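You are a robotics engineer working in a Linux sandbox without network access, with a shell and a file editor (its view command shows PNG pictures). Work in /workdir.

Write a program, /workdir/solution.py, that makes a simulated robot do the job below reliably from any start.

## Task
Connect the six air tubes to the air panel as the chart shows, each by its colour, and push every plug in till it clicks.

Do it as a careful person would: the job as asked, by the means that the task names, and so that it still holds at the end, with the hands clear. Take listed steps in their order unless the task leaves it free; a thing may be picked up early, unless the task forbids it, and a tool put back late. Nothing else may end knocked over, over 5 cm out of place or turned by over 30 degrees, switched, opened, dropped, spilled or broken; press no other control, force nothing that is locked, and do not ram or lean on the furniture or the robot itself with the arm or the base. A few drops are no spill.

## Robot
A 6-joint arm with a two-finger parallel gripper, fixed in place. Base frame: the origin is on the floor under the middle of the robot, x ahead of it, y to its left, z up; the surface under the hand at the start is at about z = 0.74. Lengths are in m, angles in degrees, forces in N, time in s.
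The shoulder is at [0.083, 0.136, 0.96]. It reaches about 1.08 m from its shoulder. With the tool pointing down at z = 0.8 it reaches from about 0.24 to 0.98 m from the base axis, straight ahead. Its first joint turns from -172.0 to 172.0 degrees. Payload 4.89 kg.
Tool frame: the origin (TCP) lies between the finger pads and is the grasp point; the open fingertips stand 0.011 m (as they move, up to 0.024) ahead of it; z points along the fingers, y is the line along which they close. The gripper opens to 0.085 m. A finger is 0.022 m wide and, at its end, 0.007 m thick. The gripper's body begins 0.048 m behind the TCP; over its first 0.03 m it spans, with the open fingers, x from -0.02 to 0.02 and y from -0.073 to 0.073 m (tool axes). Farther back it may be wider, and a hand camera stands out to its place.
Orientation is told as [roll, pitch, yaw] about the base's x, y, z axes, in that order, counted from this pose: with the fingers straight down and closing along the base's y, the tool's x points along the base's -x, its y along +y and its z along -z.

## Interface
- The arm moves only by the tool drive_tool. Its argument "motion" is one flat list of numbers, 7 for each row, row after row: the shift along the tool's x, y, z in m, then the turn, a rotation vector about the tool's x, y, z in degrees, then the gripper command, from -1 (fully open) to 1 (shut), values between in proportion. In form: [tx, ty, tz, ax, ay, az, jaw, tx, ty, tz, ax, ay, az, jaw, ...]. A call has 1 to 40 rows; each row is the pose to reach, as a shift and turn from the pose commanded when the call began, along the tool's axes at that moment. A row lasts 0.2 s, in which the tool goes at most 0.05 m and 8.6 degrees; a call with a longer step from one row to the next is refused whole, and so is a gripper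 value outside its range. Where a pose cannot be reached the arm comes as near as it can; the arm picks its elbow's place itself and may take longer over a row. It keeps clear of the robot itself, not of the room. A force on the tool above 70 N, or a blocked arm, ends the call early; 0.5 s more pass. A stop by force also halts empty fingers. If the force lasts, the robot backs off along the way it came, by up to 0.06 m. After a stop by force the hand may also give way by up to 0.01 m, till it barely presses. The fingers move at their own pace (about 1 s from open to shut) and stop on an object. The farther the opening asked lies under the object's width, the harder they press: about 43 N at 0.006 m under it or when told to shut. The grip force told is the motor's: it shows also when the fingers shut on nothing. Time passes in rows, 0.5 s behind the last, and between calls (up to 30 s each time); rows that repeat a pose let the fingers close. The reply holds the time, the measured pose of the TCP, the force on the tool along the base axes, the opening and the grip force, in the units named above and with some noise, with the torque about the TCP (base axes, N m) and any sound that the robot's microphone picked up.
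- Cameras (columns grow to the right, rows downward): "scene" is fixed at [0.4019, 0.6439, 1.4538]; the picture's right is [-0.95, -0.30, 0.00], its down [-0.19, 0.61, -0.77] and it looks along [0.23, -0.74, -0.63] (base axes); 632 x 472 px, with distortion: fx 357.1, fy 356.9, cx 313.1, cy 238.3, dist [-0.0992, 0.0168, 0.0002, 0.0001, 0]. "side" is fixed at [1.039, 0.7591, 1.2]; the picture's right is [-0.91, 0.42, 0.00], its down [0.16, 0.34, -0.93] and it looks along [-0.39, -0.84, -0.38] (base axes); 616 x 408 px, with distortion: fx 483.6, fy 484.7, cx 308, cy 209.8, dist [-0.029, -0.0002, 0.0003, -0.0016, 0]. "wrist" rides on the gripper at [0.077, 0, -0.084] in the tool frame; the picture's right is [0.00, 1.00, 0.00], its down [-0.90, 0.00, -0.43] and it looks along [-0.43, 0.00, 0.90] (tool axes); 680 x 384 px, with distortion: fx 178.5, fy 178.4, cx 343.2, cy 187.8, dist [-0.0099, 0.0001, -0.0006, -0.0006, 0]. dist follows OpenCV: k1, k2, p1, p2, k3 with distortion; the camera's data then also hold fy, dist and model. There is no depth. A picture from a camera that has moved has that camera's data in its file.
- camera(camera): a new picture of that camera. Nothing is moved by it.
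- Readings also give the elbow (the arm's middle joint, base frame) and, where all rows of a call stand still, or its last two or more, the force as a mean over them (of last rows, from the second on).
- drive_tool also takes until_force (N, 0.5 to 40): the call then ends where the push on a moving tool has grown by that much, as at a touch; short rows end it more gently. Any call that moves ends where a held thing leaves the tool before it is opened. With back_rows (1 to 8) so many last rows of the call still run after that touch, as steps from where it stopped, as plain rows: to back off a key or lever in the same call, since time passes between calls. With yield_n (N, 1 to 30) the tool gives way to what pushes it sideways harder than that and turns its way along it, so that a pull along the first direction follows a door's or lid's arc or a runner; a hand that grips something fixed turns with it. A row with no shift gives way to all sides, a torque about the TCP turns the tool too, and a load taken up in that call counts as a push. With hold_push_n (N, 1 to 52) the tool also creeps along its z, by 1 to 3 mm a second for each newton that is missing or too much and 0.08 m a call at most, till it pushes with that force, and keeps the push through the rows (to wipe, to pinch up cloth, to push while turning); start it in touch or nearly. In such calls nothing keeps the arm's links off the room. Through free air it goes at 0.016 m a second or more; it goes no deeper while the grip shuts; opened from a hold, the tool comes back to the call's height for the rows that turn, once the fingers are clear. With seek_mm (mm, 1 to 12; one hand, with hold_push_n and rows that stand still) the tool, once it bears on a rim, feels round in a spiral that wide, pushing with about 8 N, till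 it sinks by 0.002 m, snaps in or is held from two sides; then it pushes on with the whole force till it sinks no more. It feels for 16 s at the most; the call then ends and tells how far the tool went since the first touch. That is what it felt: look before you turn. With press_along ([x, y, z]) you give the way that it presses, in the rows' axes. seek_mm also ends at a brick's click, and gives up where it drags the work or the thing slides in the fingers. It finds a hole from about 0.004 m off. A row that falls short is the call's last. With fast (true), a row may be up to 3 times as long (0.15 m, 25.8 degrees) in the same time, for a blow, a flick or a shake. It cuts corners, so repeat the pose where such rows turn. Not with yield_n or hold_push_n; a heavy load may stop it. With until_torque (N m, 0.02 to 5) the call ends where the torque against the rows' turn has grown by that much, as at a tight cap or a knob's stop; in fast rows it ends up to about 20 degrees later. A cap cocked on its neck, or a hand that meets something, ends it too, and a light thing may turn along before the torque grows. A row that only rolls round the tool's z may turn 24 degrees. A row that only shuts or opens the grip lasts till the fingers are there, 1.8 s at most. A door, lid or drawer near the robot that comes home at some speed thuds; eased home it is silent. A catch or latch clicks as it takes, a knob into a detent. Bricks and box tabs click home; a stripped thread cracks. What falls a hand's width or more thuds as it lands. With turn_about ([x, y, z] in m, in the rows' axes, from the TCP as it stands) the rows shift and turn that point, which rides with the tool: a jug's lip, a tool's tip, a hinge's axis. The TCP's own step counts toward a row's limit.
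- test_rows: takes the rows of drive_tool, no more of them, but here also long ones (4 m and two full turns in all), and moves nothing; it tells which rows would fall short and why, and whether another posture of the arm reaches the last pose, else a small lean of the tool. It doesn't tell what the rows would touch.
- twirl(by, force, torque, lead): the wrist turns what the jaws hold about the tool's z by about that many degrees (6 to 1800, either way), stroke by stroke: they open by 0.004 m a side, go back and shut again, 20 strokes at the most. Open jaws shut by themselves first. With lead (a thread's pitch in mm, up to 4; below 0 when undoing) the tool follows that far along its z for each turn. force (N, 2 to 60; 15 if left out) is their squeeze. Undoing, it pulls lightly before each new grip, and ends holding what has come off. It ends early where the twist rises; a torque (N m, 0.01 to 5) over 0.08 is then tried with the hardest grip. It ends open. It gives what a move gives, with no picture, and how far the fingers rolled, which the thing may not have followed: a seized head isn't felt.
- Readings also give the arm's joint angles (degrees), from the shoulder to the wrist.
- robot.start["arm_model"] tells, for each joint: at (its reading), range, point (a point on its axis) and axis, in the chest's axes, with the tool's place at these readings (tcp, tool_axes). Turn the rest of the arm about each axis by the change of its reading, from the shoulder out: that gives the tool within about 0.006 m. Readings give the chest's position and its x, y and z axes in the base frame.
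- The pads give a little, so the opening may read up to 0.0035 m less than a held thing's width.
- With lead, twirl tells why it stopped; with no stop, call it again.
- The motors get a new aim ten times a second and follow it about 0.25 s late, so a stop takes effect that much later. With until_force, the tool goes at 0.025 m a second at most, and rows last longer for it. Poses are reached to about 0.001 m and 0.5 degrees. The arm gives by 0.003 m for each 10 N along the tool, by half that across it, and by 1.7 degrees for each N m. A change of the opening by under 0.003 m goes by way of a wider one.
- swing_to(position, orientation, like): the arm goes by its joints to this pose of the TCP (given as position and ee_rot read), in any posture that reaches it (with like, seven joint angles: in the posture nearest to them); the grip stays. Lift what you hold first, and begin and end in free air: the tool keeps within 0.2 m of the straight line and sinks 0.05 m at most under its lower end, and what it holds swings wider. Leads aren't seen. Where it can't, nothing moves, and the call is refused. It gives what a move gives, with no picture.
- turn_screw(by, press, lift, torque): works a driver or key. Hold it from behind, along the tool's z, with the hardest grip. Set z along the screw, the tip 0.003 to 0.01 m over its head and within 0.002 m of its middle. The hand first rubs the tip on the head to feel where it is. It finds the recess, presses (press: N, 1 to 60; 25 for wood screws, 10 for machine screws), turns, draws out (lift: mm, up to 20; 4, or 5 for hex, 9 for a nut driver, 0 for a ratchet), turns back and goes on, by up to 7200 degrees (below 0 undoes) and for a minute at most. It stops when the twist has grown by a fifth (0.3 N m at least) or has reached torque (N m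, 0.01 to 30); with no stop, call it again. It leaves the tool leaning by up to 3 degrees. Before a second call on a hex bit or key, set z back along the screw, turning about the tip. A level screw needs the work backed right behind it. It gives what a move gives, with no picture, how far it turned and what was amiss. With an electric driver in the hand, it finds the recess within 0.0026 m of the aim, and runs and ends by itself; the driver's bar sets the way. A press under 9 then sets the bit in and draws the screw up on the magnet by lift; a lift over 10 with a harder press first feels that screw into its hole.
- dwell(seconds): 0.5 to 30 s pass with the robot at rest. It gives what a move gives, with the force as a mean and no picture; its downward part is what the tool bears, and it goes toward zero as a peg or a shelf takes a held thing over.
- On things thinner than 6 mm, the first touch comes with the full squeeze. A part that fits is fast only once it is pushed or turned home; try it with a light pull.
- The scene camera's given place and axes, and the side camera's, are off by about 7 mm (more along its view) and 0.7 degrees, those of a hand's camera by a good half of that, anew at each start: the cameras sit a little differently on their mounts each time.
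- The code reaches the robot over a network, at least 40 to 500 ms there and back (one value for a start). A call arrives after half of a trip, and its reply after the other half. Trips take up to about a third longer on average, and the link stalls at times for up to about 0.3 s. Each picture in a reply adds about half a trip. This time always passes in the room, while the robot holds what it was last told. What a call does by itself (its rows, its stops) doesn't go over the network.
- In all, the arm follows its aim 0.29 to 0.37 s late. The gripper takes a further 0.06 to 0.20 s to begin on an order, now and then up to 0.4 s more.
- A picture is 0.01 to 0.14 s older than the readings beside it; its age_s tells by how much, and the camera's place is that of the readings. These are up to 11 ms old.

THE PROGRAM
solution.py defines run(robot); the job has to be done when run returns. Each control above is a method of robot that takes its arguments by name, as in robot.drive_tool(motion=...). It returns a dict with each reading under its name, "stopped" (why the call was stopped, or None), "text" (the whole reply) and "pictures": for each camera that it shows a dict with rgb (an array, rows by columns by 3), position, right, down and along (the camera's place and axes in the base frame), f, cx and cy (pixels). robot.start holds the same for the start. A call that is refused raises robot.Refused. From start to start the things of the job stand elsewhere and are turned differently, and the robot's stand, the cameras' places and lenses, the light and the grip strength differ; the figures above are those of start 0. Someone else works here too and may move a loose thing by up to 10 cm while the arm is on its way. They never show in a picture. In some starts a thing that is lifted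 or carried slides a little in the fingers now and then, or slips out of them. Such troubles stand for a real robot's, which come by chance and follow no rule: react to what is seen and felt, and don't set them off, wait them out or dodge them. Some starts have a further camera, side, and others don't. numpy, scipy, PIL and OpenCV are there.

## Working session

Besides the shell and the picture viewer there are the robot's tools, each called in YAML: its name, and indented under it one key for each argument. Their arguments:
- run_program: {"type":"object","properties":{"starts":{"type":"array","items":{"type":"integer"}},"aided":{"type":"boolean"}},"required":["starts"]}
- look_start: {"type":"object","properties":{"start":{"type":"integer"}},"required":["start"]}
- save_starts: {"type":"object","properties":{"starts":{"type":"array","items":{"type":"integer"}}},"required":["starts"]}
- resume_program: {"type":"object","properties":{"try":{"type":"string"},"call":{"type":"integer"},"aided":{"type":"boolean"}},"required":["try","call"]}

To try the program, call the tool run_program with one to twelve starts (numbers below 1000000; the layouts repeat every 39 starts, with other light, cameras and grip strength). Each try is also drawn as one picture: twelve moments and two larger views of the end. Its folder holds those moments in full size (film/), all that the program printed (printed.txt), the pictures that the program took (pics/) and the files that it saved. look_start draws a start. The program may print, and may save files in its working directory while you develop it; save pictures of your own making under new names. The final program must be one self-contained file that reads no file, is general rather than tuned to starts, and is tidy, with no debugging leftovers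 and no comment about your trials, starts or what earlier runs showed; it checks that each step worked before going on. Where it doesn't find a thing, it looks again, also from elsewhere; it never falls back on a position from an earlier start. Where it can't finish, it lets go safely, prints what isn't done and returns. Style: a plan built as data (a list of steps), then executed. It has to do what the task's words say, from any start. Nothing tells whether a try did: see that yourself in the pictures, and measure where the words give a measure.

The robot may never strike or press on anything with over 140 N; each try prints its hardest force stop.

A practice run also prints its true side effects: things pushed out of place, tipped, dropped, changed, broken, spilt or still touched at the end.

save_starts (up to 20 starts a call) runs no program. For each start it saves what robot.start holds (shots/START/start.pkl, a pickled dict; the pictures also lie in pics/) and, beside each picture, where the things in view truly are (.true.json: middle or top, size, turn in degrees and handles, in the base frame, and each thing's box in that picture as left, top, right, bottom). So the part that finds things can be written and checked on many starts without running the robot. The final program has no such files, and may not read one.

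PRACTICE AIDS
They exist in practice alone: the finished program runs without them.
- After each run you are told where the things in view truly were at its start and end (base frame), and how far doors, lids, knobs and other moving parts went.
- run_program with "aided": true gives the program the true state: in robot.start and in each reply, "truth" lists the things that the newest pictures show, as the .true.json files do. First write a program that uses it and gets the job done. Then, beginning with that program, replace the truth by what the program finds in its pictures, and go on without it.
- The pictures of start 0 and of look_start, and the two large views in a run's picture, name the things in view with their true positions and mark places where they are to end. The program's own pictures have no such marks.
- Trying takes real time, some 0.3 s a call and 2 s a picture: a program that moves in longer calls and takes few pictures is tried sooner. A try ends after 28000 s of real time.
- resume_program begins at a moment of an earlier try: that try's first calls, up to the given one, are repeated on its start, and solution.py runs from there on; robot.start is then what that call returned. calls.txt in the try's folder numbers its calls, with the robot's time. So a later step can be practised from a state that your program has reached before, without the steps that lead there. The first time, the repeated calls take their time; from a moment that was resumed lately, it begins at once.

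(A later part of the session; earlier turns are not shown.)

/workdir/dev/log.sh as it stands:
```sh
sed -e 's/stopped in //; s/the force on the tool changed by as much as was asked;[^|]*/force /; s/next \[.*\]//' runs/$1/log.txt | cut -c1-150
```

```bash
cd /workdir; ls runs | tail -20; sh dev/log.sh 053_start1263 | head -120
```

```text
049_start1201
049_start1202
049_start1207
049_start1208
050_start1176
051_start1207
052_start1118
052_start1176
052_start1207
052_start364
052_start366
052_start397
053_start1215
053_start1224
053_start1235
053_start1246
053_start1254
053_start1263
053_start1274
053_start1285
01 red FLAP FOLD call 41  
   pick plug [ 61.6 270.1   7.5] fit 0.99 turn -126 pitch 0.3 cost 5.0 rp [0.  0.3] open 26.5 [-1.   0.  17.5]
   push False [ 0.2 17.1 -2. ] roll 2 w 13.7
   regrip
   push True [-0.3 15.  -3.2] roll 0 w 13.6
03 red VALVE E call 89  
   pick plug [-100.8  305.6   -4.5] fit 0.96 turn 161 pitch 15.2 cost 1.2 rp [10.  15.2] open 18.5 [-1.   0.  17.5]
   push False [-0.4 16.1  3.7] roll 0 w 14.3
   regrip
   push True [-0.3 10.6  0.8] roll -2 w 14.0
05 black REGULATOR OUT call 134  
   pick plug [263.8 215.    5.6] fit 0.98 turn 86 pitch -0.5 cost 0.1 rp [0. 0.] open 22.0 [-5.   0.  17.5]
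   push True [-0.4 12.2  0.6] roll -1 w 14.1
07 black VALVE P call 179  
   pick plug [-41.6 124.5   6.1] fit 0.98 turn -73 pitch 1.1 cost 6.4 rp [-14.   0.] open 22.0 [-5.   0.  21.2]
   push True [-0.6 12.9  1.2] roll -1 w 13.8
09 blue PRESS DOWN call 219  
   PASS [-202.6   73.     6.4] to [-210.9   40. ] by 11 cost -1.0
     ! call 230 ['lay_anew', 'rake'] row 19: force | heard None F [-0.6  0.7  0.9] [-217.2   61.3   37.3]
     ! call 232 ['rake'] row 10: force | heard None F [-0.9 -0.8  2.4] [-245.5   64.1   36.8]
     ! call 233 ['rake'] row 2: the held thing left the tool; the commanded pose is now t | heard None F [-0.6 -0.2  0.4] [-245.5   65.3   38. ]
   RAKE [-217.7   62.4   23.6] to [-276.8   69.1   23.6] cost 8.1
11 yellow VALVE D call 256  
   pick plug [175.9 201.    6.1] fit 0.98 turn 97 pitch -1.4 cost 0.2 rp [0. 0.] open 22.0 [-5.   0.  17.5]
   push True [-0.8 12.7  0.7] roll 0 w 14.1
13 yellow EJECTOR AIR call 302  
   pick plug [-417.9  165.     6.8] fit 1.02 turn -76 pitch -0.7 cost 0.0 rp [0. 0.] open 22.0 [-5.   0.  17.5]
   push True [-0.4 13.   0.5] roll -1 w 13.6
15 blue PRESS DOWN call 344  
   PASS [-215.9   74.7    6.3] to [-222.1   40. ] by 11 cost 17.4
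   pick plug [-215.7   74.3    7.2] fit 1.01 turn -104 pitch 0.4 cost 8.6 rp [14.  0.] open 18.5 [-14.    0.   20.7]
   set down [-222.2   41.2    7.3]
17 white VALVE A call 381  
   pick plug [91.6 42.7 45.8] fit 1.13 turn 88 pitch -26.6 cost 0.4 rp [  0.  -26.6] open 18.5 [-5.   0.  17.5]
   push False [4.3 6.9 1.2] roll -2 w 14.0
   push False [-0.9  5.5  9.9] roll 0 w 14.0
     ! call 408 ['connect', 'insert'] row 6: force | heard None F [0.3 0.5 0. ] [52.6 36.5 51.9]
   push False [-7.2  5.3  8.2] roll -0 w 14.0
VALVE A: the plug doesn't click into VALVE A
     ! call 414 ['set_down'] row 11: force | heard None F [ 0.1 -0.2 -0.1] [  8.5 169.7  51.7]
   set down [  3.2 169.7  32.6]
     ! call 415 ['let_go', 'grip']  | heard thud F [-0.5 -0.1 -0.5] [  7.6 170.7  52.1]
     ! call 416 ['attempt', 'let_go']  | heard thud F [-0.4 -0.6  0.2] [  7.3 170.1  81.3]
19 blue PRESS DOWN call 437  
   pick plug [206.2  61.4   6.4] fit 1.03 turn 95 pitch 0.7 cost 0.4 rp [0. 0.] open 22.0 [-5.   0.  17.5]
   push True [-0.6 11.9  0.4] roll -1 w 13.4
21 blue VALVE B call 482  
   pick plug [-123.4   51.3   26. ] fit 1.08 turn -66 pitch 13.0 cost 0.0 rp [ 0. 13.] open 22.0 [-5.   0.  17.5]
   push True [-0.5 12.1  0. ] roll -1 w 14.0
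23 green FLAP BACK call 522  
   pick plug [299.2 117.8   6.5] fit 0.95 turn 107 pitch -1.1 cost 6.2 rp [0. 0.] open 26.5 [ 4.   0.  17.5]
   push False [-0.2 14.5  0.7] roll -1 w 13.9
   regrip
   push True [-0.6 11.4  0.2] roll -0 w 14.1
25 green VALVE C call 572  
   pick plug [135.4  59.5  23.9] fit 0.98 turn 72 pitch 12.6 cost 0.0 rp [ 0.  12.6] open 22.0 [-5.   0.  17.5]
   push True [-0.4 11.3  0.1] roll -1 w 13.6
27 white VALVE A call 612  
VALVE A: no way is seen to take the white tube
28 white VALVE A call 635  
VALVE A: no way is seen to take the white tube
29 white VALVE A call 659  
VALVE A: no way is seen to take the white tube
30 white VALVE A call 683  
VALVE A: no way is seen to take the white tube
31 white VALVE A call 707  
VALVE A: no way is seen to take the white tube
32 white VALVE A call 730  
VALVE A: no way is seen to take the white tube
33 white VALVE A call 753  
VALVE A: no way is seen to take the white tube
34 white VALVE A call 776  
VALVE A: no way is seen to take the white tube
35 white VALVE A call 799  
VALVE A: no way is seen to take the white tube
36 white VALVE A call 822  
VALVE A: no way is seen to take the white tube
37 white VALVE A call 845  
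VALVE A: no way is seen to take the white tube
38 white VALVE A call 868  
VALVE A: no way is seen to take the white tube
39 white VALVE A call 891  
VALVE A: no way is seen to take the white tube
Not done: white to VALVE A, white to PRESS UP.
```

```bash
cd /workdir; wc -l dev/p1.py dev/p2.py dev/p3.py; cat dev/p3.py
```

```text
  427 dev/p1.py
  349 dev/p2.py
  723 dev/p3.py
 1499 total


# ---------------------------------------------------------------- taking hold

FINGER_END = 0.0236  # from the TCP to the tips of nearly shut fingers
CARRY_HEIGHT = 0.075
SNAG_FORCE = 6.0  # well under the pull that takes a plug out of its port

# A way to take a piece: its radius, the (opening, slide along it) to choose from,
# where it then lies in tool axes, and the widths that the shut fingers may read.
Grip = namedtuple("Grip", "radius choices hold widths")
SLEEVE_GRIP = Grip(SLEEVE_RADIUS, ((0.022, 0), *product([0.0185], (0, 0.004, -0.004, 0.009, -0.009))),
                   (-0.005, 0.0, 0.0175), (0.011, 0.0165))
TUBE_GRIP = Grip(TUBE_RADIUS, ((0.02, 0), (0.014, 0)), (0.0, 0.0, 0.014), (0.003, 0.0165))
# Roll about the piece, lean along it and twist against it (degrees), from the best to the worst.
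TILTS = [(0, 0, 0), (10, 0, 0), (-10, 0, 0), (0, -12, 0), (0, 0, 10), (0, 0, -10), (10, -12, 0), (-10, -12, 0),
         (14, 0, 0), (-14, 0, 0), (18, 0, 0), (-18, 0, 0), (0, -22, 0), (28, 0, 0), (-28, 0, 0), (12, -22, 0),
         (-12, -22, 0), (0, 0, 20), (0, 0, -20)]

# `turn` is the piece's heading from facing the panel; the tool's is `flip` (0 or half a turn) more.
Grasp = namedtuple("Grasp", "cost piece grip position angles opening hold lean turn flip")
# To make room round a piece, the fingertips bear on what lies under `position` and draw it `by` so much.
Rake = namedtuple("Rake", "cost piece position angles by")
RAKE_OPENING = 0.003
# To take half a turn out of a twisted pair, a plug is lifted over the other tube to `place`, and turned `by` so much.
Pass = namedtuple("Pass", "cost piece turn place by")


def hand_angles(yaw, pitch=0.0, roll=0.0, lean=0.0, outer=Rotation.identity()):
    """The tool's angles round a piece of that yaw and pitch; `outer` turns both once more."""
    turn = outer * Rotation.from_euler("xyz", (roll, pitch, yaw), degrees=True)
    angles = (turn * Rotation.from_euler("y", lean, degrees=True)).as_euler("xyz", degrees=True)
    return wrap(angles, np.array([0.0, 0.0, yaw]))


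def hand_points(opening):
    """Points on the outside of the gripper and its camera, in tool axes; the first nine are at the tips."""
    half = opening / 2
    sections = [(FINGER_END, 0.011, half + 0.007), (-0.012, 0.012, half + 0.018), (-0.03, 0.018, half + 0.036),
                (-0.05, 0.02, 0.065), (-0.08, 0.04, 0.068), (-0.14, 0.05, 0.05), (-0.2, 0.06, 0.06)]
    points = [(i * x, j * y, z) for z, x, y in sections for i in (-1, 0, 1) for j in (-1, 0, 1)]
    points += [(x, y, z) for x in (0.05, 0.105) for y in (-0.045, 0.045) for z in (-0.06, -0.11)]
    return np.array(points + [(-0.085, y, z) for y in (-0.03, 0.03) for z in (-0.07, -0.13)])


def clear_of_panel(panel, position, angles, opening):
    left, front, height = panel.local(position + hand_points(opening) @ tool_axes(angles).T).T
    base = (abs(left) < 0.365) & (front < 0.006) & (height < 0.012)
    blocks = (abs(left) < 0.345) & (front < 0.004) & (height < 0.062)
    knobs = (abs(abs(left) - 0.3) < 0.035) & (front < -0.015) & (height < 0.088)
    chart = (abs(left) < 0.33) & (front < -0.09) & (height < 0.3)
    return not (base | blocks | knobs | chart).any()


def settled(panel, piece, radius):
    """The piece's middle and pitch, mended by what the table allows."""
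    pitch, (left, front, height) = -np.degrees(np.arcsin(piece.axis[2])), panel.local(piece.centre)
    if front < TABLE_DEPTH - 0.005:
        if height < radius + 0.0015 and abs(pitch) < 3.5:
            return panel.point(left, front, radius), 0.0
        height = max(height, radius + 0.012 * abs(piece.axis[2]) - 0.0005)
    return panel.point(left, front, height), pitch


def plan_grasp(arm, scene, piece, grip, turns, flip=0):
    """The best way to take this piece, with its heading counted as one of these turns, or None."""
    panel, grasps = scene.panel, []
    centre, pitch = settled(panel, piece, grip.radius)
    others = scene.others(piece.colour)
    others = others[np.linalg.norm(others - centre, axis=1) < 0.08]
    for turn, (roll, lean, twist) in product(turns, TILTS):
        angles = hand_angles(panel.yaw + turn + twist + flip, -pitch if flip else pitch, roll, lean)
        axes = tool_axes(angles)
        for opening, slide in grip.choices:
            opening += 0.0004 * abs(twist)
            hold = np.add(grip.hold, (slide, 0, 0))
            _, front, height = panel.local(centre + (hand_points(opening)[:9] - hold) @ axes.T).T
            lowest = height[front < TABLE_DEPTH + 0.003 - 0.35 * height].min(initial=1)
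            hold[2] += max(0, (0.0003 - lowest) / -axes[2, 2])
            position = centre - axes @ hold
            x, y, z = ((others - position) @ axes).T
            hit = (abs(x) < 0.012) & (abs(y) < opening / 2 + 0.007 + 0.4 * np.maximum(-z, 0)) & (z < FINGER_END - 0.002)
            cost = np.sum(np.minimum(FINGER_END - z[hit], 0.012)) * scene.voxel * 2e9
            cost += 0.06 * (abs(roll) + abs(lean)) + 0.15 * abs(twist) + 0.15 * (opening < 0.019) + (slide / 0.006) ** 2
            cost += 400 * max(0, hold[2] - 0.0175)
            if hold[2] < FINGER_END - 0.0018:
                grasps.append(Grasp(cost, piece, grip, position, angles, opening, hold, lean, turn + twist, flip))
    for grasp in sorted(grasps, key=lambda grasp: grasp.cost):
        pose = grasp.position, grasp.angles
        if clear_of_panel(panel, *pose, grasp.opening) and arm.reaches(*pose):
            return grasp
    return None


def plan_rake(arm, scene, piece):
    """A way to set the fingertips on a stretch that lies too near the panel to be gripped, or None."""
    panel = scene.panel
    left, front, height = panel.local(piece.centre)
    angles = np.array([0, -12, panel.yaw])
    position = panel.point(left, max(front, 0.016), 0.0) - FINGER_END * tool_axes(angles)[:, 2]
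    if front > 0.024 or height > 0.012 or not arm.reaches(position, angles):
        return None
    aside, before, _ = panel.local(scene.others(piece.colour)).T
    cost = 3 + 0.1 * np.sum((abs(aside - left) < 0.026) & (before < 0.08)) + 1000 * max(0, 0.016 - front)
    return Rake(cost, piece, position, angles, -0.055 * panel.inward)


def plan_draw(arm, scene, plug):
    """A way to push a plug on lengthwise over the table, or None. The fingertips go behind its nut,
    or on its sleeve if another tube lies there."""
    panel, others = scene.panel, scene.others(plug.colour)
    left, front, height = panel.local(plug.centre)
    goal = np.clip(panel.local(plug.centre + 0.06 * plug.axis)[:2], (-0.5, 0.04), (0.41, max(front, 0.23)))
    by = panel.point(*goal, height) - plug.centre
    ahead, aside, over = frame_of(plug) @ (others - plug.centre).T
    crossed = np.any((abs(ahead + 0.032) < 0.013) & (abs(aside) < 0.009) & (over > -0.002))
    position = panel.point(left, front, FINGER_END) - (0.004 if crossed else 0.032) * frame_of(plug)[0]
    angles = np.array([0, 0, panel.yaw + wrap(2 * (yaw_of(plug.axis) - panel.yaw)) / 2])
    if height > 0.012 or by @ plug.axis < 0.035:
        return None
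    for spot in (position, position + by):
        if not (clear_of_panel(panel, spot, angles, RAKE_OPENING) and arm.reaches(spot, angles)):
            return None
    loops = np.sum((abs(ahead - 0.015) < 0.06) & (abs(aside) < 0.02) & (over > 0.013))
    return Rake(min(0.1 * loops, 10) + crossed, plug, position, angles, by)


def plan_pass(scene, grasp, twist):
    """A way to untwist a pair by this plug, or None if it isn't the one to go over the other tube."""
    plug, other = grasp.piece, scene.clouds[twist.other]
    middle = np.median(scene.clouds[plug.colour], axis=0)
    for outward in twist.ends:
        if plug.axis @ outward > 0 and (plug.centre - middle) @ outward > 0:
            across = twist.hand * np.cross(UP, outward)
            ahead, aside = (other - plug.centre) @ outward, (other - plug.centre) @ across
            shift = np.clip(np.median(aside[np.argsort(abs(ahead))[:60]]), 0, 0.18) + 0.045
            place = np.clip(scene.panel.local(plug.centre + shift * across)[:2], (-0.55, 0.04), (0.43, 0.235))
            short = shift - (scene.panel.point(*place, 0) - plug.centre) @ across
            cost = grasp.cost + 500 * max(0, short) + 100 * max(0, place[1] - 0.19)
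            return Pass(cost, plug, grasp.turn, place, 200 * shift * twist.hand)
    return None


def rake(arm, way):
    """Presses the fingertips on what lies there and draws it over the table."""
    arm.opening = RAKE_OPENING
    arm.move(way.position + 0.1 * UP + 0.5 * way.by, way.angles, step=0.03)
    arm.move(way.position + 0.045 * UP, way.angles, step=0.005, until_force=SNAG_FORCE)
    arm.move(way.position, way.angles, step=0.002, until_force=4)
    if arm.position[2] > way.position[2] + 0.019:
        raise Trouble(f"the way down to the {way.piece.colour} tube is barred")
    arm.shift(-0.001 * UP)
    arm.shift(way.by, step=0.004, until_force=8)
    arm.shift(0.02 * UP)


def check_held(arm, grasp):
    if not grasp.grip.widths[0] < arm.width < grasp.grip.widths[1]:
        raise Trouble(f"the fingers, {1000 * arm.width:.0f} mm apart, don't hold the {grasp.piece.colour} tube")


def pick(arm, panel, grasp):
    """Takes the piece; the grasp that is returned tells where it lies in the fingers."""
    position, angles, down = grasp.position, grasp.angles, tool_axes(grasp.angles)[:, 2]
    arm.opening = grasp.opening
    over = position - 0.02 * down + 0.04 * UP
    arm.follow([(np.r_[over[:2], max(over[2], panel.table_z + 0.115)], angles), (over, angles)], step=0.03, rest=2)
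    arm.move(position - 0.02 * down, angles, step=0.005, until_force=SNAG_FORCE, rest=2)
    if np.linalg.norm(position - 0.02 * down - arm.position) > 0.006:
        raise Trouble(f"the way down to the {grasp.piece.colour} tube is barred")
    arm.move(position, angles, step=0.002, until_force=8, rest=2)
    hold = grasp.hold + (position - arm.position) @ arm.axes * (1, 0, 1) + (0, 0, 0.001)
    if hold[2] > FINGER_END + 0.002 * (grasp.grip is TUBE_GRIP):
        raise Trouble(f"the fingers don't get round the {grasp.piece.colour} tube")
    arm.grip(0.0)
    check_held(arm, grasp)
    return grasp._replace(hold=hold)


# ---------------------------------------------------------------- carrying

def tube_length(colour):
    left, right = CHART[colour]
    return PORTS[left] - PORTS[right] + 0.24


def held_place(arm, panel, grasp):
    return panel.local(arm.position + arm.axes @ grasp.hold)


def air_pose(arm, panel, grasp, place, turn, pitch=0):
    """The tool's pose with the held piece at this place. Where the arm can't take it, the wrist turns
    less far, the fingers point outward, or the piece stays nearer."""
    point, yaw = panel.point(*place), turn + grasp.flip
    yaws = [yaw] + [np.sign(yaw) * limit for limit in (190, 175, 160, 145) if limit < abs(yaw)]
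    for _ in range(20):
        for tilt, yaw in product(range(0, 31 if place[2] < 0.15 else 51, 10), yaws):
            outer = Rotation.from_rotvec(-tilt * heading(yaw_of(point) + 90), degrees=True)
            angles = hand_angles(panel.yaw + yaw, -pitch if grasp.flip else pitch, 0, grasp.lean, outer)
            position = point - tool_axes(angles) @ grasp.hold
            if arm.reaches(position, angles):
                return position, angles
        point = handier(point)
    raise Trouble(f"the {grasp.piece.colour} tube can't be carried that way")


def level_angles(arm, panel, grasp, place, turn):
    """The tool's angles with the held piece level at this place, rolled as far as the arm needs."""
    for roll in (0, 8, -8, 16, -16, 24, -24, 30):
        angles = hand_angles(panel.yaw + turn, roll=roll, lean=grasp.lean)
        if arm.reaches(panel.point(*place) - tool_axes(angles) @ grasp.hold, angles):
            return angles
    return None


def carry(arm, panel, grasp, path, gently=False, rest=1):
    """Takes the held piece through a list of (place, turn[, pitch]); `gently` ends it where the tube is caught."""
    options = {"until_force": SNAG_FORCE} if gently else {}
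    poses = [air_pose(arm, panel, grasp, *point) for point in path]
    while not arm.follow(poses, step=0.015, turn=6, rest=rest, **options):
        check_held(arm, grasp)
        if "force" in arm.stopped:
            raise Caught(f"the {grasp.piece.colour} tube is caught")
        gaps = [np.linalg.norm(position - arm.position) for position, _ in poses]
        if len(poses) == 1:
            break
        poses = poses[min(int(np.argmin(gaps)) + 1, len(poses) - 1):]
    check_held(arm, grasp)


def lift_out(arm, scene, grasp, length):
    """Draws this length of tube out from among the others: first lengthwise, then ever more steeply up.
    An end near the table's edge is steered inward, since another tube may ride on it."""
    panel, room = scene.panel, np.clip(scene.room_ahead(grasp.piece) - 0.04, -0.03, 0.05)
    left, front, height = held_place(arm, panel, grasp)
    ahead, along = heading(grasp.turn)[:2]
    lane = np.clip(np.median(panel.local(scene.clouds[grasp.piece.colour])[:, 1]), 0.12, 0.17)
    skew, path = np.clip(wrap(2 * grasp.turn - 180) / 2, -25, 25) * (front > lane), []
    for onward, rise, pitch, share in ((min(room, 0), 0.012, 0, 0), (room, 0.065, -15, 0.5),
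                                       (0.1, 0.12, -30, 1), (0.12, 0.2, -40, 1)):
        place = np.clip((left + onward * along, front - onward * ahead),
                        (-0.46, min(front + rise, 0.05)), (0.42, max(front, 0.2)))
        place[1] -= share * max(place[1] - lane, 0)
        path.append(((*place, max(height, 0.0) + rise), grasp.turn - share * skew, pitch))
    path.append(((left - 0.1 * along, 0.5 * min(front, lane) + 0.06, length + 0.03), grasp.turn - skew))
    carry(arm, panel, grasp, [point for point in path if point[0][2] <= length + 0.03], gently=True)


def lay_out(arm, panel, grasp, length, head, turn):
    """Lays the hanging tube down in a straight line, on top of the others, till the held end is over `head`."""
    ahead, along = heading(turn)[:2]
    way = np.array([along, -ahead])
    carry(arm, panel, grasp, [((*(head - (length - 0.03) * way), length + 0.03), turn)], rest=5)
    carry(arm, panel, grasp, [((*(head - share * way), 0.09 + share), turn) for share in (0.5 * length, 0.02)]
          + [((*head, CARRY_HEIGHT), turn)])


def clearest(scene, colour, places):
    """Which of these places (one or more points: left, front) has least of other tubes round it;
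    early ones are preferred."""
    others = scene.panel.local(scene.others(colour))[:, :2]
    crowd = [ramp(cKDTree(np.reshape(place, (-1, 2))).query(others)[0], 0.04, 0.015).sum() for place in places]
    return int(np.argmin(np.add(crowd, 2 * np.arange(len(places)))))


def set_down(arm, panel, grasp):
    """Lowers the held piece till it rests on something."""
    height = held_place(arm, panel, grasp)[2]
    tips = (arm.position + hand_points(LOOK_OPENING)[:9] @ arm.axes.T)[:, 2].min() - panel.table_z
< truncated lines 274-468 >
...len(gaps) >= 12:
                free = np.sort(gaps)[min(len(gaps) // 3, 30)]
                sliding = 30 * ramp(len(gaps), 12, 30) * ramp(scene.hangs(other), 0.0, 0.04)
                rising = 40 * max(0.12, tube_length(piece.colour) - free) + 700 * max(0, 0.16 - free)
                riding = max(riding, sliding + rising)
            if len(crossing := scene.lying_on(piece.colour, other, by=-0.002)) >= 12:
                pull = np.clip(max((piece.centre - crossing) @ panel.left, key=abs), -0.25, 0.25)
                dragged = max(dragged, panel.overhang(cloud + pull * panel.left) - panel.overhang(cloud))
        return riding + 4 * looped + 70 * dragged

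    def turns(self, plug, step):
        """The wrist's turns to take this plug at; a tube that is in at one end has to bend the right way."""
        turn = yaw_of(plug.axis) - self.panel.yaw
        if self.is_loose(step.colour):
            return sorted({wrap(turn, 30), wrap(turn, -30)})
        return [wrap(turn, 100 * step.side)]

    def tube_ways(self, scene, step):
        """Grasps on the tube itself; the nearer to a free end, the better."""
        cloud, loose, rated = scene.clouds[step.colour], self.is_loose(step.colour), []
        if not len(cloud):
            return []
        root = np.median(cloud, axis=0) if loose else self.root(step)
        span = (0, np.inf) if loose else (0.1, max(self.hooks.get(step.colour, np.inf) - 0.025, 0.16))
        for piece in scene.stretches(step.colour):
            away = np.linalg.norm(piece.centre - root)
            if self.panel.local(piece.centre)[1] < TABLE_DEPTH - 0.012 and span[0] <= away < span[1]:
                rated.append((away, piece._replace(axis=piece.axis * np.sign(piece.axis @ (piece.centre - root)))))
        farthest, found = max([away for away, _ in rated], default=0), []
        for away, piece in sorted(rated, key=lambda pair: -pair[0])[:20]:
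            turn = yaw_of(piece.axis) - self.panel.yaw
            turn = wrap(turn, -60 if loose else 100 * step.side)
            flip = -180 * np.sign(turn) * (abs(turn) > 120)
            for way in filter(None, (plan_grasp(self.arm, scene, piece, TUBE_GRIP, [turn], flip),
                                     plan_rake(self.arm, scene, piece))):
                cost = RELAY_COST - 1 + 3 * self.relays[step.colour] + way.cost + 30 * (farthest - away)
                found.append(way._replace(cost=cost + self.failed_at(piece)))
        return found

    def failed_at(self, piece):
        """The cost of the tries that have failed at this piece."""
        return FAILURE_COST * sum(np.linalg.norm(piece.centre - spot) < 0.015 for spot in self.failures)

    def barred(self, scene, step):
        """Whether another tube lies where the plug has to go."""
        left, front, height = self.panel.local(scene.others(step.colour)).T
        before = (abs(left - PORTS[step.port]) < 0.014) & (abs(front - 0.03) < 0.018) & (abs(height - 0.045) < 0.02)
        return before.sum() > 8

    def rank(self, scene, colour):
        """The lower, the sooner: tubes that hang off the table, those that loops would wall in, the outer ones."""
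        steps = self.open_steps(colour)
        ways = self.ways(scene, steps[0])
        if not ways:
            return 100 + self.tries[colour]
        (_, near), (end, far) = np.percentile(self.panel.local(scene.clouds[colour])[:, :2], (12, 96), axis=0)
        hanging = max(ramp(scene.hangs(colour), 0.002, 0.022), ramp(end - TABLE_ENDS[1], -0.02, 0.0))
        urgency = max(24 * hanging, 16 * ramp(near, 0.065, 0.045), 8 * ramp(far, 0.2, 0.26))
        urgency += 10 * far + 4 * ramp(near, 0.045, 0.02) + 14 * ramp(scene.hangs(colour), 0.025, 0.045)
        delay = 20 * any(self.barred(scene, step) for step in steps) + 2 * self.tries[colour]
        return 0.6 * ways[0].cost - urgency * self.is_loose(colour) + delay + 0.4 * list(FIRST_SIDE).index(colour)

    def plan(self, scene):
        """The steps that are still to do, in the order that suits this scene: checks, a begun tube, the rest."""
        colours = [c for c in COLOURS if self.open_steps(c) and self.tries[c] < MOST_TRIES_PER_TUBE]
        begun = [c for c in colours if not self.is_loose(c)
                 and self.tries[c] < (2 if self.barred(scene, self.open_steps(c)[0]) else 6)]
        rest = [c for c in colours if c not in begun]
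        if not (begun or self.doubted):
            rest.sort(key=lambda colour: self.rank(scene, colour))
        steps = [step for colour in begun + rest for step in self.open_steps(colour)]
        return sorted(steps, key=lambda step: step not in self.doubted)

    def attempt(self, scene, step):
        """One try at a step; whatever comes of it, the hand ends empty and clear."""
        self.tries[step.colour] += 1
        self.held = way = None
        try:
            if step in self.doubted:
                self.press_home(step)
            elif (way := next(iter(self.ways(scene, step)), None)) is None:
                raise Trouble(f"no way is seen to take the {step.colour} tube")
            elif isinstance(way, Pass):
                self.untwist(scene, step, way)
            elif isinstance(way, Grasp) and way.grip is SLEEVE_GRIP:
                self.connect(scene, step, way)
            else:
                self.lay_anew(scene, step, way)
            self.troubles = 0
        except Trouble as trouble:
            print(f"{step.port}: {trouble}")
            self.troubles += 1
            if way:
                self.failures.append(way.piece.centre)
                if isinstance(trouble, Caught) and not self.is_loose(step.colour):
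                    self.note_hook(scene, step, way)
            if self.held and self.arm.width > self.held[0].grip.widths[0]:
                self.put_back(scene, *self.held)
        let_go(self.arm, self.panel)

    def note_hook(self, scene, step, grasp):
        """Notes where a begun tube that was caught may run under another."""
        reach = np.linalg.norm(grasp.piece.centre - self.root(step))
        over = np.concatenate([scene.lying_on(step.colour, other) for other in COLOURS if other != step.colour])
        away = np.linalg.norm(over - self.root(step), axis=1)
        away = away[(away > reach - 0.15) & (away < reach + 0.05)]
        if len(away) >= 12:
            self.hooks[step.colour] = np.percentile(away, 10)
        elif grasp.grip is SLEEVE_GRIP:
            self.hooks[step.colour] = reach - 0.05

    def take(self, grasp):
        """Picks the piece up and notes where it can go back to."""
        grasp = pick(self.arm, self.panel, grasp)
        self.held = grasp, held_place(self.arm, self.panel, grasp)[:2], grasp.turn
        return grasp

    def put_back(self, scene, grasp, place, turn):
        """Sets the held piece down near this place, where it is easy to take again."""
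        arm, panel = self.arm, self.panel
        shifts = [(0, 0), (0.03, 0), (-0.03, 0), (0, 0.03), (0, -0.03), (0.06, 0), (-0.06, 0)]
        places = [np.clip(place + shift, (-0.55, 0.07), (0.41, 0.22)) for shift in shifts]
        left, front, height = held_place(arm, panel, grasp)
        path = [((left, max(front, 0.06), max(height, CARRY_HEIGHT)), arm.angles[2] - panel.yaw - grasp.flip),
                ((*places[clearest(scene, grasp.piece.colour, places)], CARRY_HEIGHT), turn)]
        with suppress(Trouble):
            carry(arm, panel, grasp, path, gently=True)
        set_down(arm, panel, grasp)

    def take_plug(self, scene, step, way):
        """Looks at a plug from near and takes it; None if another plug had to be parted from it instead."""
        near = inspect(self.arm, self.panel, way.piece.centre, way.turn)
        plug = refine_plug(near.sights, self.panel, way.piece, 0.003, 0.15)
        grasp = plan_grasp(self.arm, near, plug, SLEEVE_GRIP, self.turns(plug, step))
        if plug.fit < 0.7 or grasp is None:
            raise Trouble(f"the {step.colour} plug isn't there to be taken")
        partings = self.partings(scene, plug) if grasp.cost > PARTING_COST else []
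        if partings and partings[0].cost < grasp.cost:
            self.lay_anew(scene, step, partings[0])
            return None
        if grasp.cost > CROWDED + self.failed_at(plug):
            raise Trouble(f"other tubes crowd the {step.colour} plug")
        return self.take(grasp)

    def untwist(self, scene, step, way):
        """Lifts one end of a twisted pair over the other and sets it down beyond."""
        arm, panel = self.arm, self.panel
        if (grasp := self.take_plug(scene, step, way)) is None:
            return
        self.relays[step.colour] += 1
        left, front, height = held_place(arm, panel, grasp)
        top, turn = max(height + 0.03, CARRY_HEIGHT), grasp.turn + way.by
        carry(arm, panel, grasp, [((left, max(front, 0.04), top), grasp.turn), ((*way.place, top), turn)], gently=True)
        set_down(arm, panel, grasp)

    def connect(self, scene, step, way):
        """Takes a plug and puts it in. A tube's first plug draws it out and lays it on top of the others."""
        arm, panel, port, side = self.arm, self.panel, PORTS[step.port], step.side
        if (grasp := self.take_plug(scene, step, way)) is None:
            return
        left, front, _ = held_place(arm, panel, grasp)
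        if self.is_loose(step.colour):
            lift_out(arm, scene, grasp, tube_length(step.colour))
            lay_out(arm, panel, grasp, tube_length(step.colour), *first_lay(scene, step))
            self.held = grasp, np.array([port + 0.05 * side, 0.14]), 90 * side
            path = [((port + 0.04 * side, 0.085, CARRY_HEIGHT), 45 * side)]
        else:
            bow = 0.08 * side * ramp(abs(grasp.turn), 90, 180)
            path = [((left, max(front, 0.045), CARRY_HEIGHT), grasp.turn),
                    ((0.5 * (left + port) + bow, 0.5 * front + 0.04, CARRY_HEIGHT), 0.5 * grasp.turn)]
        carry(arm, panel, grasp, path + [((port, 0.045, CARRY_HEIGHT), 0)], gently=True)
        insert(arm, panel, grasp, step.port)
        self.done.add(step)
        self.pulled.discard(step)
        self.hooks.pop(step.colour, None)
        self.tries[step.colour] = self.relays[step.colour] = 0

    def lay_anew(self, scene, step, way):
        """Moves a tube, where the fingers get at it, so that this step's plug lies free on the table."""
        self.relays[step.colour] += 1
        if isinstance(way, Rake):
            rake(self.arm, way)
            self.failures.append(way.position - FINGER_END * UP)  # counts only if the tube is still there
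            return
        grasp = self.take(way)
        (self.lay_aside if self.is_loose(step.colour) else self.swing_round)(scene, step, grasp)
        self.hooks.pop(step.colour, None)
        set_down(self.arm, self.panel, grasp)

    def lay_aside(self, scene, step, grasp):
        """Draws a loose tube out and brings it over the clearest lane."""
        arm, panel, length = self.arm, self.panel, tube_length(step.colour)
        middle = np.median(scene.clouds[step.colour], axis=0)
        behind = min(length, 0.5 * length + np.linalg.norm(grasp.piece.centre - middle))
        ends = product((-0.37, -0.42, -0.3, -0.2, -0.1), (0.13, 0.1, 0.16, 0.19, 0.215))
        ends = [end for end in ends if can_take(arm, panel, *end, -90)] + [(0.0, 0.19)]
        lanes = [np.linspace(end, np.add(end, (length, 0)), 20) for end in ends]
        head = np.add(ends[clearest(scene, step.colour, lanes)], (length - behind, 0))
        lift_out(arm, scene, grasp, behind)
        lay_out(arm, panel, grasp, behind, head, -90)

    def swing_round(self, scene, step, grasp):
        """Lifts a begun tube, drawing it back first if it is hooked, and bends it over a clear place."""
        arm, panel, side, length = self.arm, self.panel, step.side, tube_length(step.colour)
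        left, front, height = held_place(arm, panel, grasp)
        root = panel.local(self.root(step))[0]
        reach = np.hypot(left - root, front)
        to_plug = [np.linalg.norm(plug.centre - grasp.piece.centre) for plug in scene.plugs(step.colour)
                   if plug.fit > 0.8 and panel.local(plug.centre)[1] < TABLE_DEPTH]
        held = max([reach] + [length - gap for gap in to_plug if gap < 0.16]) - 0.03
        bends = np.radians(np.roll([102, 110, 94, 85], 1 - self.relays[step.colour]))
        radius = np.minimum(held / bends, 0.12)
        onward = np.c_[side * np.sin(bends), np.cos(bends)]
        heads = np.c_[root + side * radius * (1 - np.cos(bends)), 0.03 + radius * np.sin(bends)]
        heads += (held - radius * bends)[:, None] * onward
        best = clearest(scene, step.colour, heads + (length - 0.03 - held) * onward)
        turn, top = side * (180 - np.degrees(bends[best])), PORT_HEIGHT + 0.5 * reach
        path = [((left, 0.95 * front, 0.05), grasp.turn)]
        if step.colour in self.hooks:
            back = 0.35 * reach * heading(grasp.turn)
            path = [((left - back[1], max(front + back[0], 0.06), height + 0.05), grasp.turn, 15)]
        path += [((root + 0.65 * (left - root), 0.65 * front, top), grasp.turn, -30),
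                 ((root + 0.76 * (heads[best, 0] - root), 0.76 * heads[best, 1], top), turn, -30),
                 ((*heads[best], CARRY_HEIGHT), turn, -20), ((*heads[best], 0.055), turn)]
        carry(arm, panel, grasp, path, gently=True)

    def press_home(self, step):
        """Pushes a plug that stands in its port with no click to vouch for it, and tries it with a pull."""
        arm, panel, port = self.arm, self.panel, PORTS[step.port]
        self.doubted.remove(step)
        arm.opening = 0.019
        arm.follow([(panel.point(port, front, 0.115), (0, 0, panel.yaw)) for front in (0.06, 0.025)])
        grasp = take_at_port(arm, panel, step.colour, step.port, SEATED + 0.002)
        if not (push(arm, panel) or holds_fast(arm, panel)):
            self.held = grasp, np.array([port, 0.14]), 90 * step.side
            arm.shift(-0.02 * panel.inward, step=0.005)
            insert(arm, panel, grasp, step.port)
        self.done.add(step)
        self.pulled.add(step)
        self.tries[step.colour] -= 1


def run(robot):
    arm = Arm(robot)
    try:
        panel = find_panel(arm, [View(picture) for picture in robot.start["pictures"].values()])
    except Trouble as trouble:
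        print(f"No tube is connected: {trouble}.")
        return
    job = Job(arm, panel)
    for _ in range(MOST_TRIES):
        scene = survey(arm, panel, SURVEY_SHIFTS[job.troubles % len(SURVEY_SHIFTS)])
        job.review(scene)
        plan = job.plan(scene)
        if not plan:
            break
        job.attempt(scene, plan[0])
    arm.move(panel.point(0, 0.2, 0.25), (0, 0, panel.yaw))
    missing = [f"{step.colour} to {step.port}" for colour in COLOURS for step in job.open_steps(colour)]
    print("Not done: " + ", ".join(missing) + "." if missing else "All twelve plugs clicked in.")
```

```bash
cd /workdir; sed -n 272,470p dev/p3.py
```

```text
def let_go(arm, panel):
    """Opens the fingers and takes them up, clear of the tubes."""
    arm.grip(max(0.02, arm.opening, min(arm.width + 0.004, 0.03)))
    arm.move(arm.position - 0.03 * arm.axes[:, 2], step=0.01, rest=0)
    left, front, height = panel.local(arm.position)
    arm.move(arm.within_reach(panel.point(left, max(front, 0.04), max(height, 0.15)), arm.angles), rest=0)


# ---------------------------------------------------------------- plugging in

def push(arm, panel):
    """Feels for the hole and pushes; True if the plug clicks."""
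    mark = len(arm.sounds)
    arm.drive([(arm.position, arm.angles)] * 3, hold_push_n=18, seek_mm=6,
              press_along=[float(v) for v in panel.inward @ arm.axes])
    arm.shift(0.00015 * arm.force, rest=2)
    return arm.heard("snap", mark) > 0


def take_at_port(arm, panel, colour, port, front):
    """Grips the plug that stands in this port squarely by its sleeve."""
    plug = Piece(colour, panel.point(PORTS[port], front, PORT_HEIGHT), panel.inward, 1.0)
    grasp = Grasp(0.0, plug, SLEEVE_GRIP, None, None, 0.019, np.array(SLEEVE_GRIP.hold), 0, 0, 0)
    angles = level_angles(arm, panel, grasp, (PORTS[port], SEATED - 0.004, PORT_HEIGHT), 0)
    if angles is None:
        raise Trouble(f"{port} is out of reach")
    arm.grip(grasp.opening)
    arm.move(plug.centre - tool_axes(angles) @ grasp.hold, angles, step=0.003, until_force=SNAG_FORCE, rest=2)
    arm.grip(0.0)
    check_held(arm, grasp)
    return grasp


def insert(arm, panel, grasp, port):
    """Pushes the held plug into the port; one that sticks half way is gripped anew, in line with the bore."""
    left = PORTS[port]
    for off in (0.0, 0.004, -0.004):
        angles = level_angles(arm, panel, grasp, (left, SEATED - 0.004, PORT_HEIGHT), 0)
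        if angles is None:
            raise Trouble(f"{port} is out of reach")
        position = panel.point(left, TIP_END + 0.009, PORT_HEIGHT + off) - tool_axes(angles) @ grasp.hold
        arm.move(position, angles, step=0.005, until_force=SNAG_FORCE, rest=2)
        if np.linalg.norm(arm.position - position) > 0.005:
            raise Trouble(f"the way to {port} is barred")
        arm.move(position, angles, rest=2)
        check_held(arm, grasp)
        if push(arm, panel):
            return
        check_held(arm, grasp)
        front = held_place(arm, panel, grasp)[1]
        if SEATED - 0.006 < front < TIP_END - 0.004:
            grasp = take_at_port(arm, panel, grasp.piece.colour, port, max(front, SEATED))
            if push(arm, panel):
                return
        arm.shift(-0.02 * panel.inward, step=0.005)
    raise Trouble(f"the plug doesn't click into {port}")


def holds_fast(arm, panel):
    """Whether the held plug stays in its port under a light pull."""
    start = arm.position
    arm.shift(-0.005 * panel.inward, step=0.0005, until_force=5)
    fast = "force" in arm.stopped
    arm.move(start, step=0.002, until_force=SNAG_FORCE)
    return fast


# ---------------------------------------------------------------- the job

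# One plug to put in. `side` is 1 for the left port of its tube and -1 for the right one.
Step = namedtuple("Step", "colour port side")
# The short tubes spring straight, and the wrist can only bend them to the left from there.
# The long ones start at the left, so that their tails lie where the table is widest.
FIRST_SIDE = {"black": 1, "blue": 1, "green": 1, "yellow": 1, "red": -1, "white": -1}
MOST_TRIES, MOST_TRIES_PER_TUBE = 55, 14
PARTING_COST, RELAY_COST, FAILURE_COST, TWIST_COST, CROWDED = 7.0, 12.0, 10.0, 40.0, 14.0
SURVEY_SHIFTS = (0.0, 0.04, -0.04, 0.02, -0.02)  # after so many failed tries in a row
SHORT = 0.38  # a tube up to this length springs about straight out of its first port


def tail_left(colour, side):
    """Where along the panel a tube's free plug comes to lie when the other is in the port at this side."""
    return PORTS[CHART[colour][side < 0]] - side * (tube_length(colour) - 0.105)


def can_take(arm, panel, left, front, turn):
    """Whether the tool comes straight down on a plug that lies on the table here."""
    return arm.reaches(panel.point(left, front, 0.025), np.array([0, 0, panel.yaw + turn]))


def tube_steps(arm, panel, colour):
    """A tube's two steps; it starts at the right if its tail would otherwise lie too near the robot."""
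    side = FIRST_SIDE[colour]
    if side > 0 and not all(can_take(arm, panel, tail_left(colour, side) - 0.02, front, -90) for front in (0.07, 0.22)):
        side = -1
    return [Step(colour, CHART[colour][s < 0], s) for s in (side, -side)]


def first_lay(scene, step):
    """Where and at what turn the held plug is once its tube is laid down. A short tube is laid as it
    will spring, so that it sweeps nothing off the table; a long one in a clear lane along the panel."""
    length, port, side = tube_length(step.colour), PORTS[step.port], step.side
    if length < SHORT:
        return np.array([port + 0.04 * side, 0.085]), side * np.degrees(np.arccos(0.245 / length))
    tails = [(tail_left(step.colour, side), lane) for lane in (0.088, 0.07, 0.105, 0.055, 0.12, 0.135)]
    slant = np.degrees((0.14 - tails[clearest(scene, step.colour, tails)][1]) / (length - 0.03))
    return np.array([port + 0.05 * side, 0.14]), side * (90 + slant)


class Job:
    """What is done so far, and the ways to do the next step."""

    def __init__(self, arm, panel):
        self.arm, self.panel = arm, panel
        self.steps = {colour: tube_steps(arm, panel, colour) for colour in COLOURS}
        self.done, self.doubted, self.pulled, self.failures = set(), set(), set(), []
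        self.tries, self.relays = dict.fromkeys(COLOURS, 0), dict.fromkeys(COLOURS, 0)
        self.hooks = {}  # for a begun tube that runs under a loop: how far from its port that is
        self.checked, self.held, self.troubles = len(arm.sounds), None, 0

    def open_steps(self, colour):
        return [step for step in self.steps[colour] if step not in self.done]

    def is_loose(self, colour):
        return len(self.open_steps(colour)) == 2

    def root(self, step):
        """The port of this step's tube at its other end."""
        return self.panel.port(CHART[step.colour][step.side > 0])

    def review(self, scene):
        """Marks for a check by touch the plugs that aren't seen in their ports (all, if one was heard
        to come out and none is missed) and those that stand in a port without a click."""
        shown = {step: scene.in_port(step.colour, step.port) for steps in self.steps.values() for step in steps}
        missed = {step for step in self.done if shown[step] < 0.5}
        if self.arm.heard("pop", self.checked):
            self.doubted |= missed or self.done
        self.checked = len(self.arm.sounds)
        self.doubted |= missed - self.pulled
        self.done -= self.doubted
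        self.doubted |= {step for step in shown if step not in self.done and shown[step] > 0.8}

    def ways(self, scene, step):
        """Ways that bring this step on, the best first: to take a plug, to free it, or to lay the tube anew."""
        found, passes, twists = [], [], self.twists(scene, step.colour)
        for plug in scene.plugs(step.colour)[:3]:
            doubt = 50 * max(0, 0.85 - plug.fit) + 30 * (step.colour in self.hooks)
            hindrance = self.hindrance(scene, plug)
            grasp = plan_grasp(self.arm, scene, plug, SLEEVE_GRIP, self.turns(plug, step))
            if grasp:
                rated = grasp._replace(cost=min(grasp.cost, CROWDED) + self.failed_at(plug) + doubt)
                found.append(rated._replace(cost=rated.cost + hindrance))
                passes += filter(None, (plan_pass(scene, rated, twist) for twist in twists if plug.fit > 0.78))
            if grasp is None or grasp.cost + self.failed_at(plug) > PARTING_COST:
                found += [way._replace(cost=way.cost + doubt + hindrance) for way in self.partings(scene, plug)]
        if min([way.cost for way in found], default=np.inf) > RELAY_COST:
            found += [way._replace(cost=way.cost + self.hindrance(scene, way.piece))
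                      for way in self.tube_ways(scene, step)]
        found = [way._replace(cost=way.cost + TWIST_COST * bool(twists)) for way in found]
        found += [way._replace(cost=way.cost + 10 * (self.relays[step.colour] - 2)) for way in passes]
        return sorted(found, key=lambda way: way.cost)

    def twists(self, scene, colour):
        """How a loose tube is wound round other loose ones, which would come up with it and fall."""
        return list(filter(None, (scene.twist(colour, other) for other in COLOURS
                                  if other != colour and self.is_loose(colour) and self.is_loose(other))))

    def partings(self, scene, plug):
        """Ways to part this plug from one that lies tight against it; only a loose tube stays where it is drawn."""
        near = [other for colour in COLOURS if colour != plug.colour and self.open_steps(colour)
                for other in scene.plugs(colour) if np.linalg.norm(other.centre - plug.centre) < 0.032]
        draws = [plan_draw(self.arm, scene, piece) for piece in near + [plug]
                 if near and piece.fit > 0.75 and self.is_loose(piece.colour)]
        return [way._replace(piece=plug, cost=PARTING_COST + 3 * self.relays[plug.colour] + way.cost)
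                for way in sorted(filter(None, draws), key=lambda way: way.cost)]

    def hindrance(self, scene, piece):
        """The cost of drawing a loose tube out by this piece: a loop may hold it down, and another loose
        tube may be dragged off the table, slide off it, or ride up, the higher the nearer to the piece it lies."""
        if not self.is_loose(piece.colour):
            return 0.0
        panel, riding, looped, dragged = self.panel, 0.0, 0.0, 0.0
        for other in set(COLOURS) - {piece.colour}:
            cloud = scene.clouds[other]
            if not self.is_loose(other):
                over = cloud - piece.centre
                looped += ramp(np.linalg.norm(over[over[:, 2] > 0.01, :2], axis=1).min(initial=1.0), 0.07, 0.025)
                continue
            rider = scene.lying_on(piece.colour, other) - piece.centre
            gaps = np.linalg.norm(rider, axis=1)
            gaps = gaps[(gaps > 0.03) | (rider @ piece.axis < 0)]  # what lies on a plug's tip doesn't ride
            if len(gaps) >= 12:
                free = np.sort(gaps)[min(len(gaps) // 3, 30)]
                sliding = 30 * ramp(len(gaps), 12, 30) * ramp(scene.hangs(other), 0.0, 0.04)
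                rising = 40 * max(0.12, tube_length(piece.colour) - free) + 700 * max(0, 0.16 - free)
                riding = max(riding, sliding + rising)
            if len(crossing := scene.lying_on(piece.colour, other, by=-0.002)) >= 12:
                pull = np.clip(max((piece.centre - crossing) @ panel.left, key=abs), -0.25, 0.25)
```

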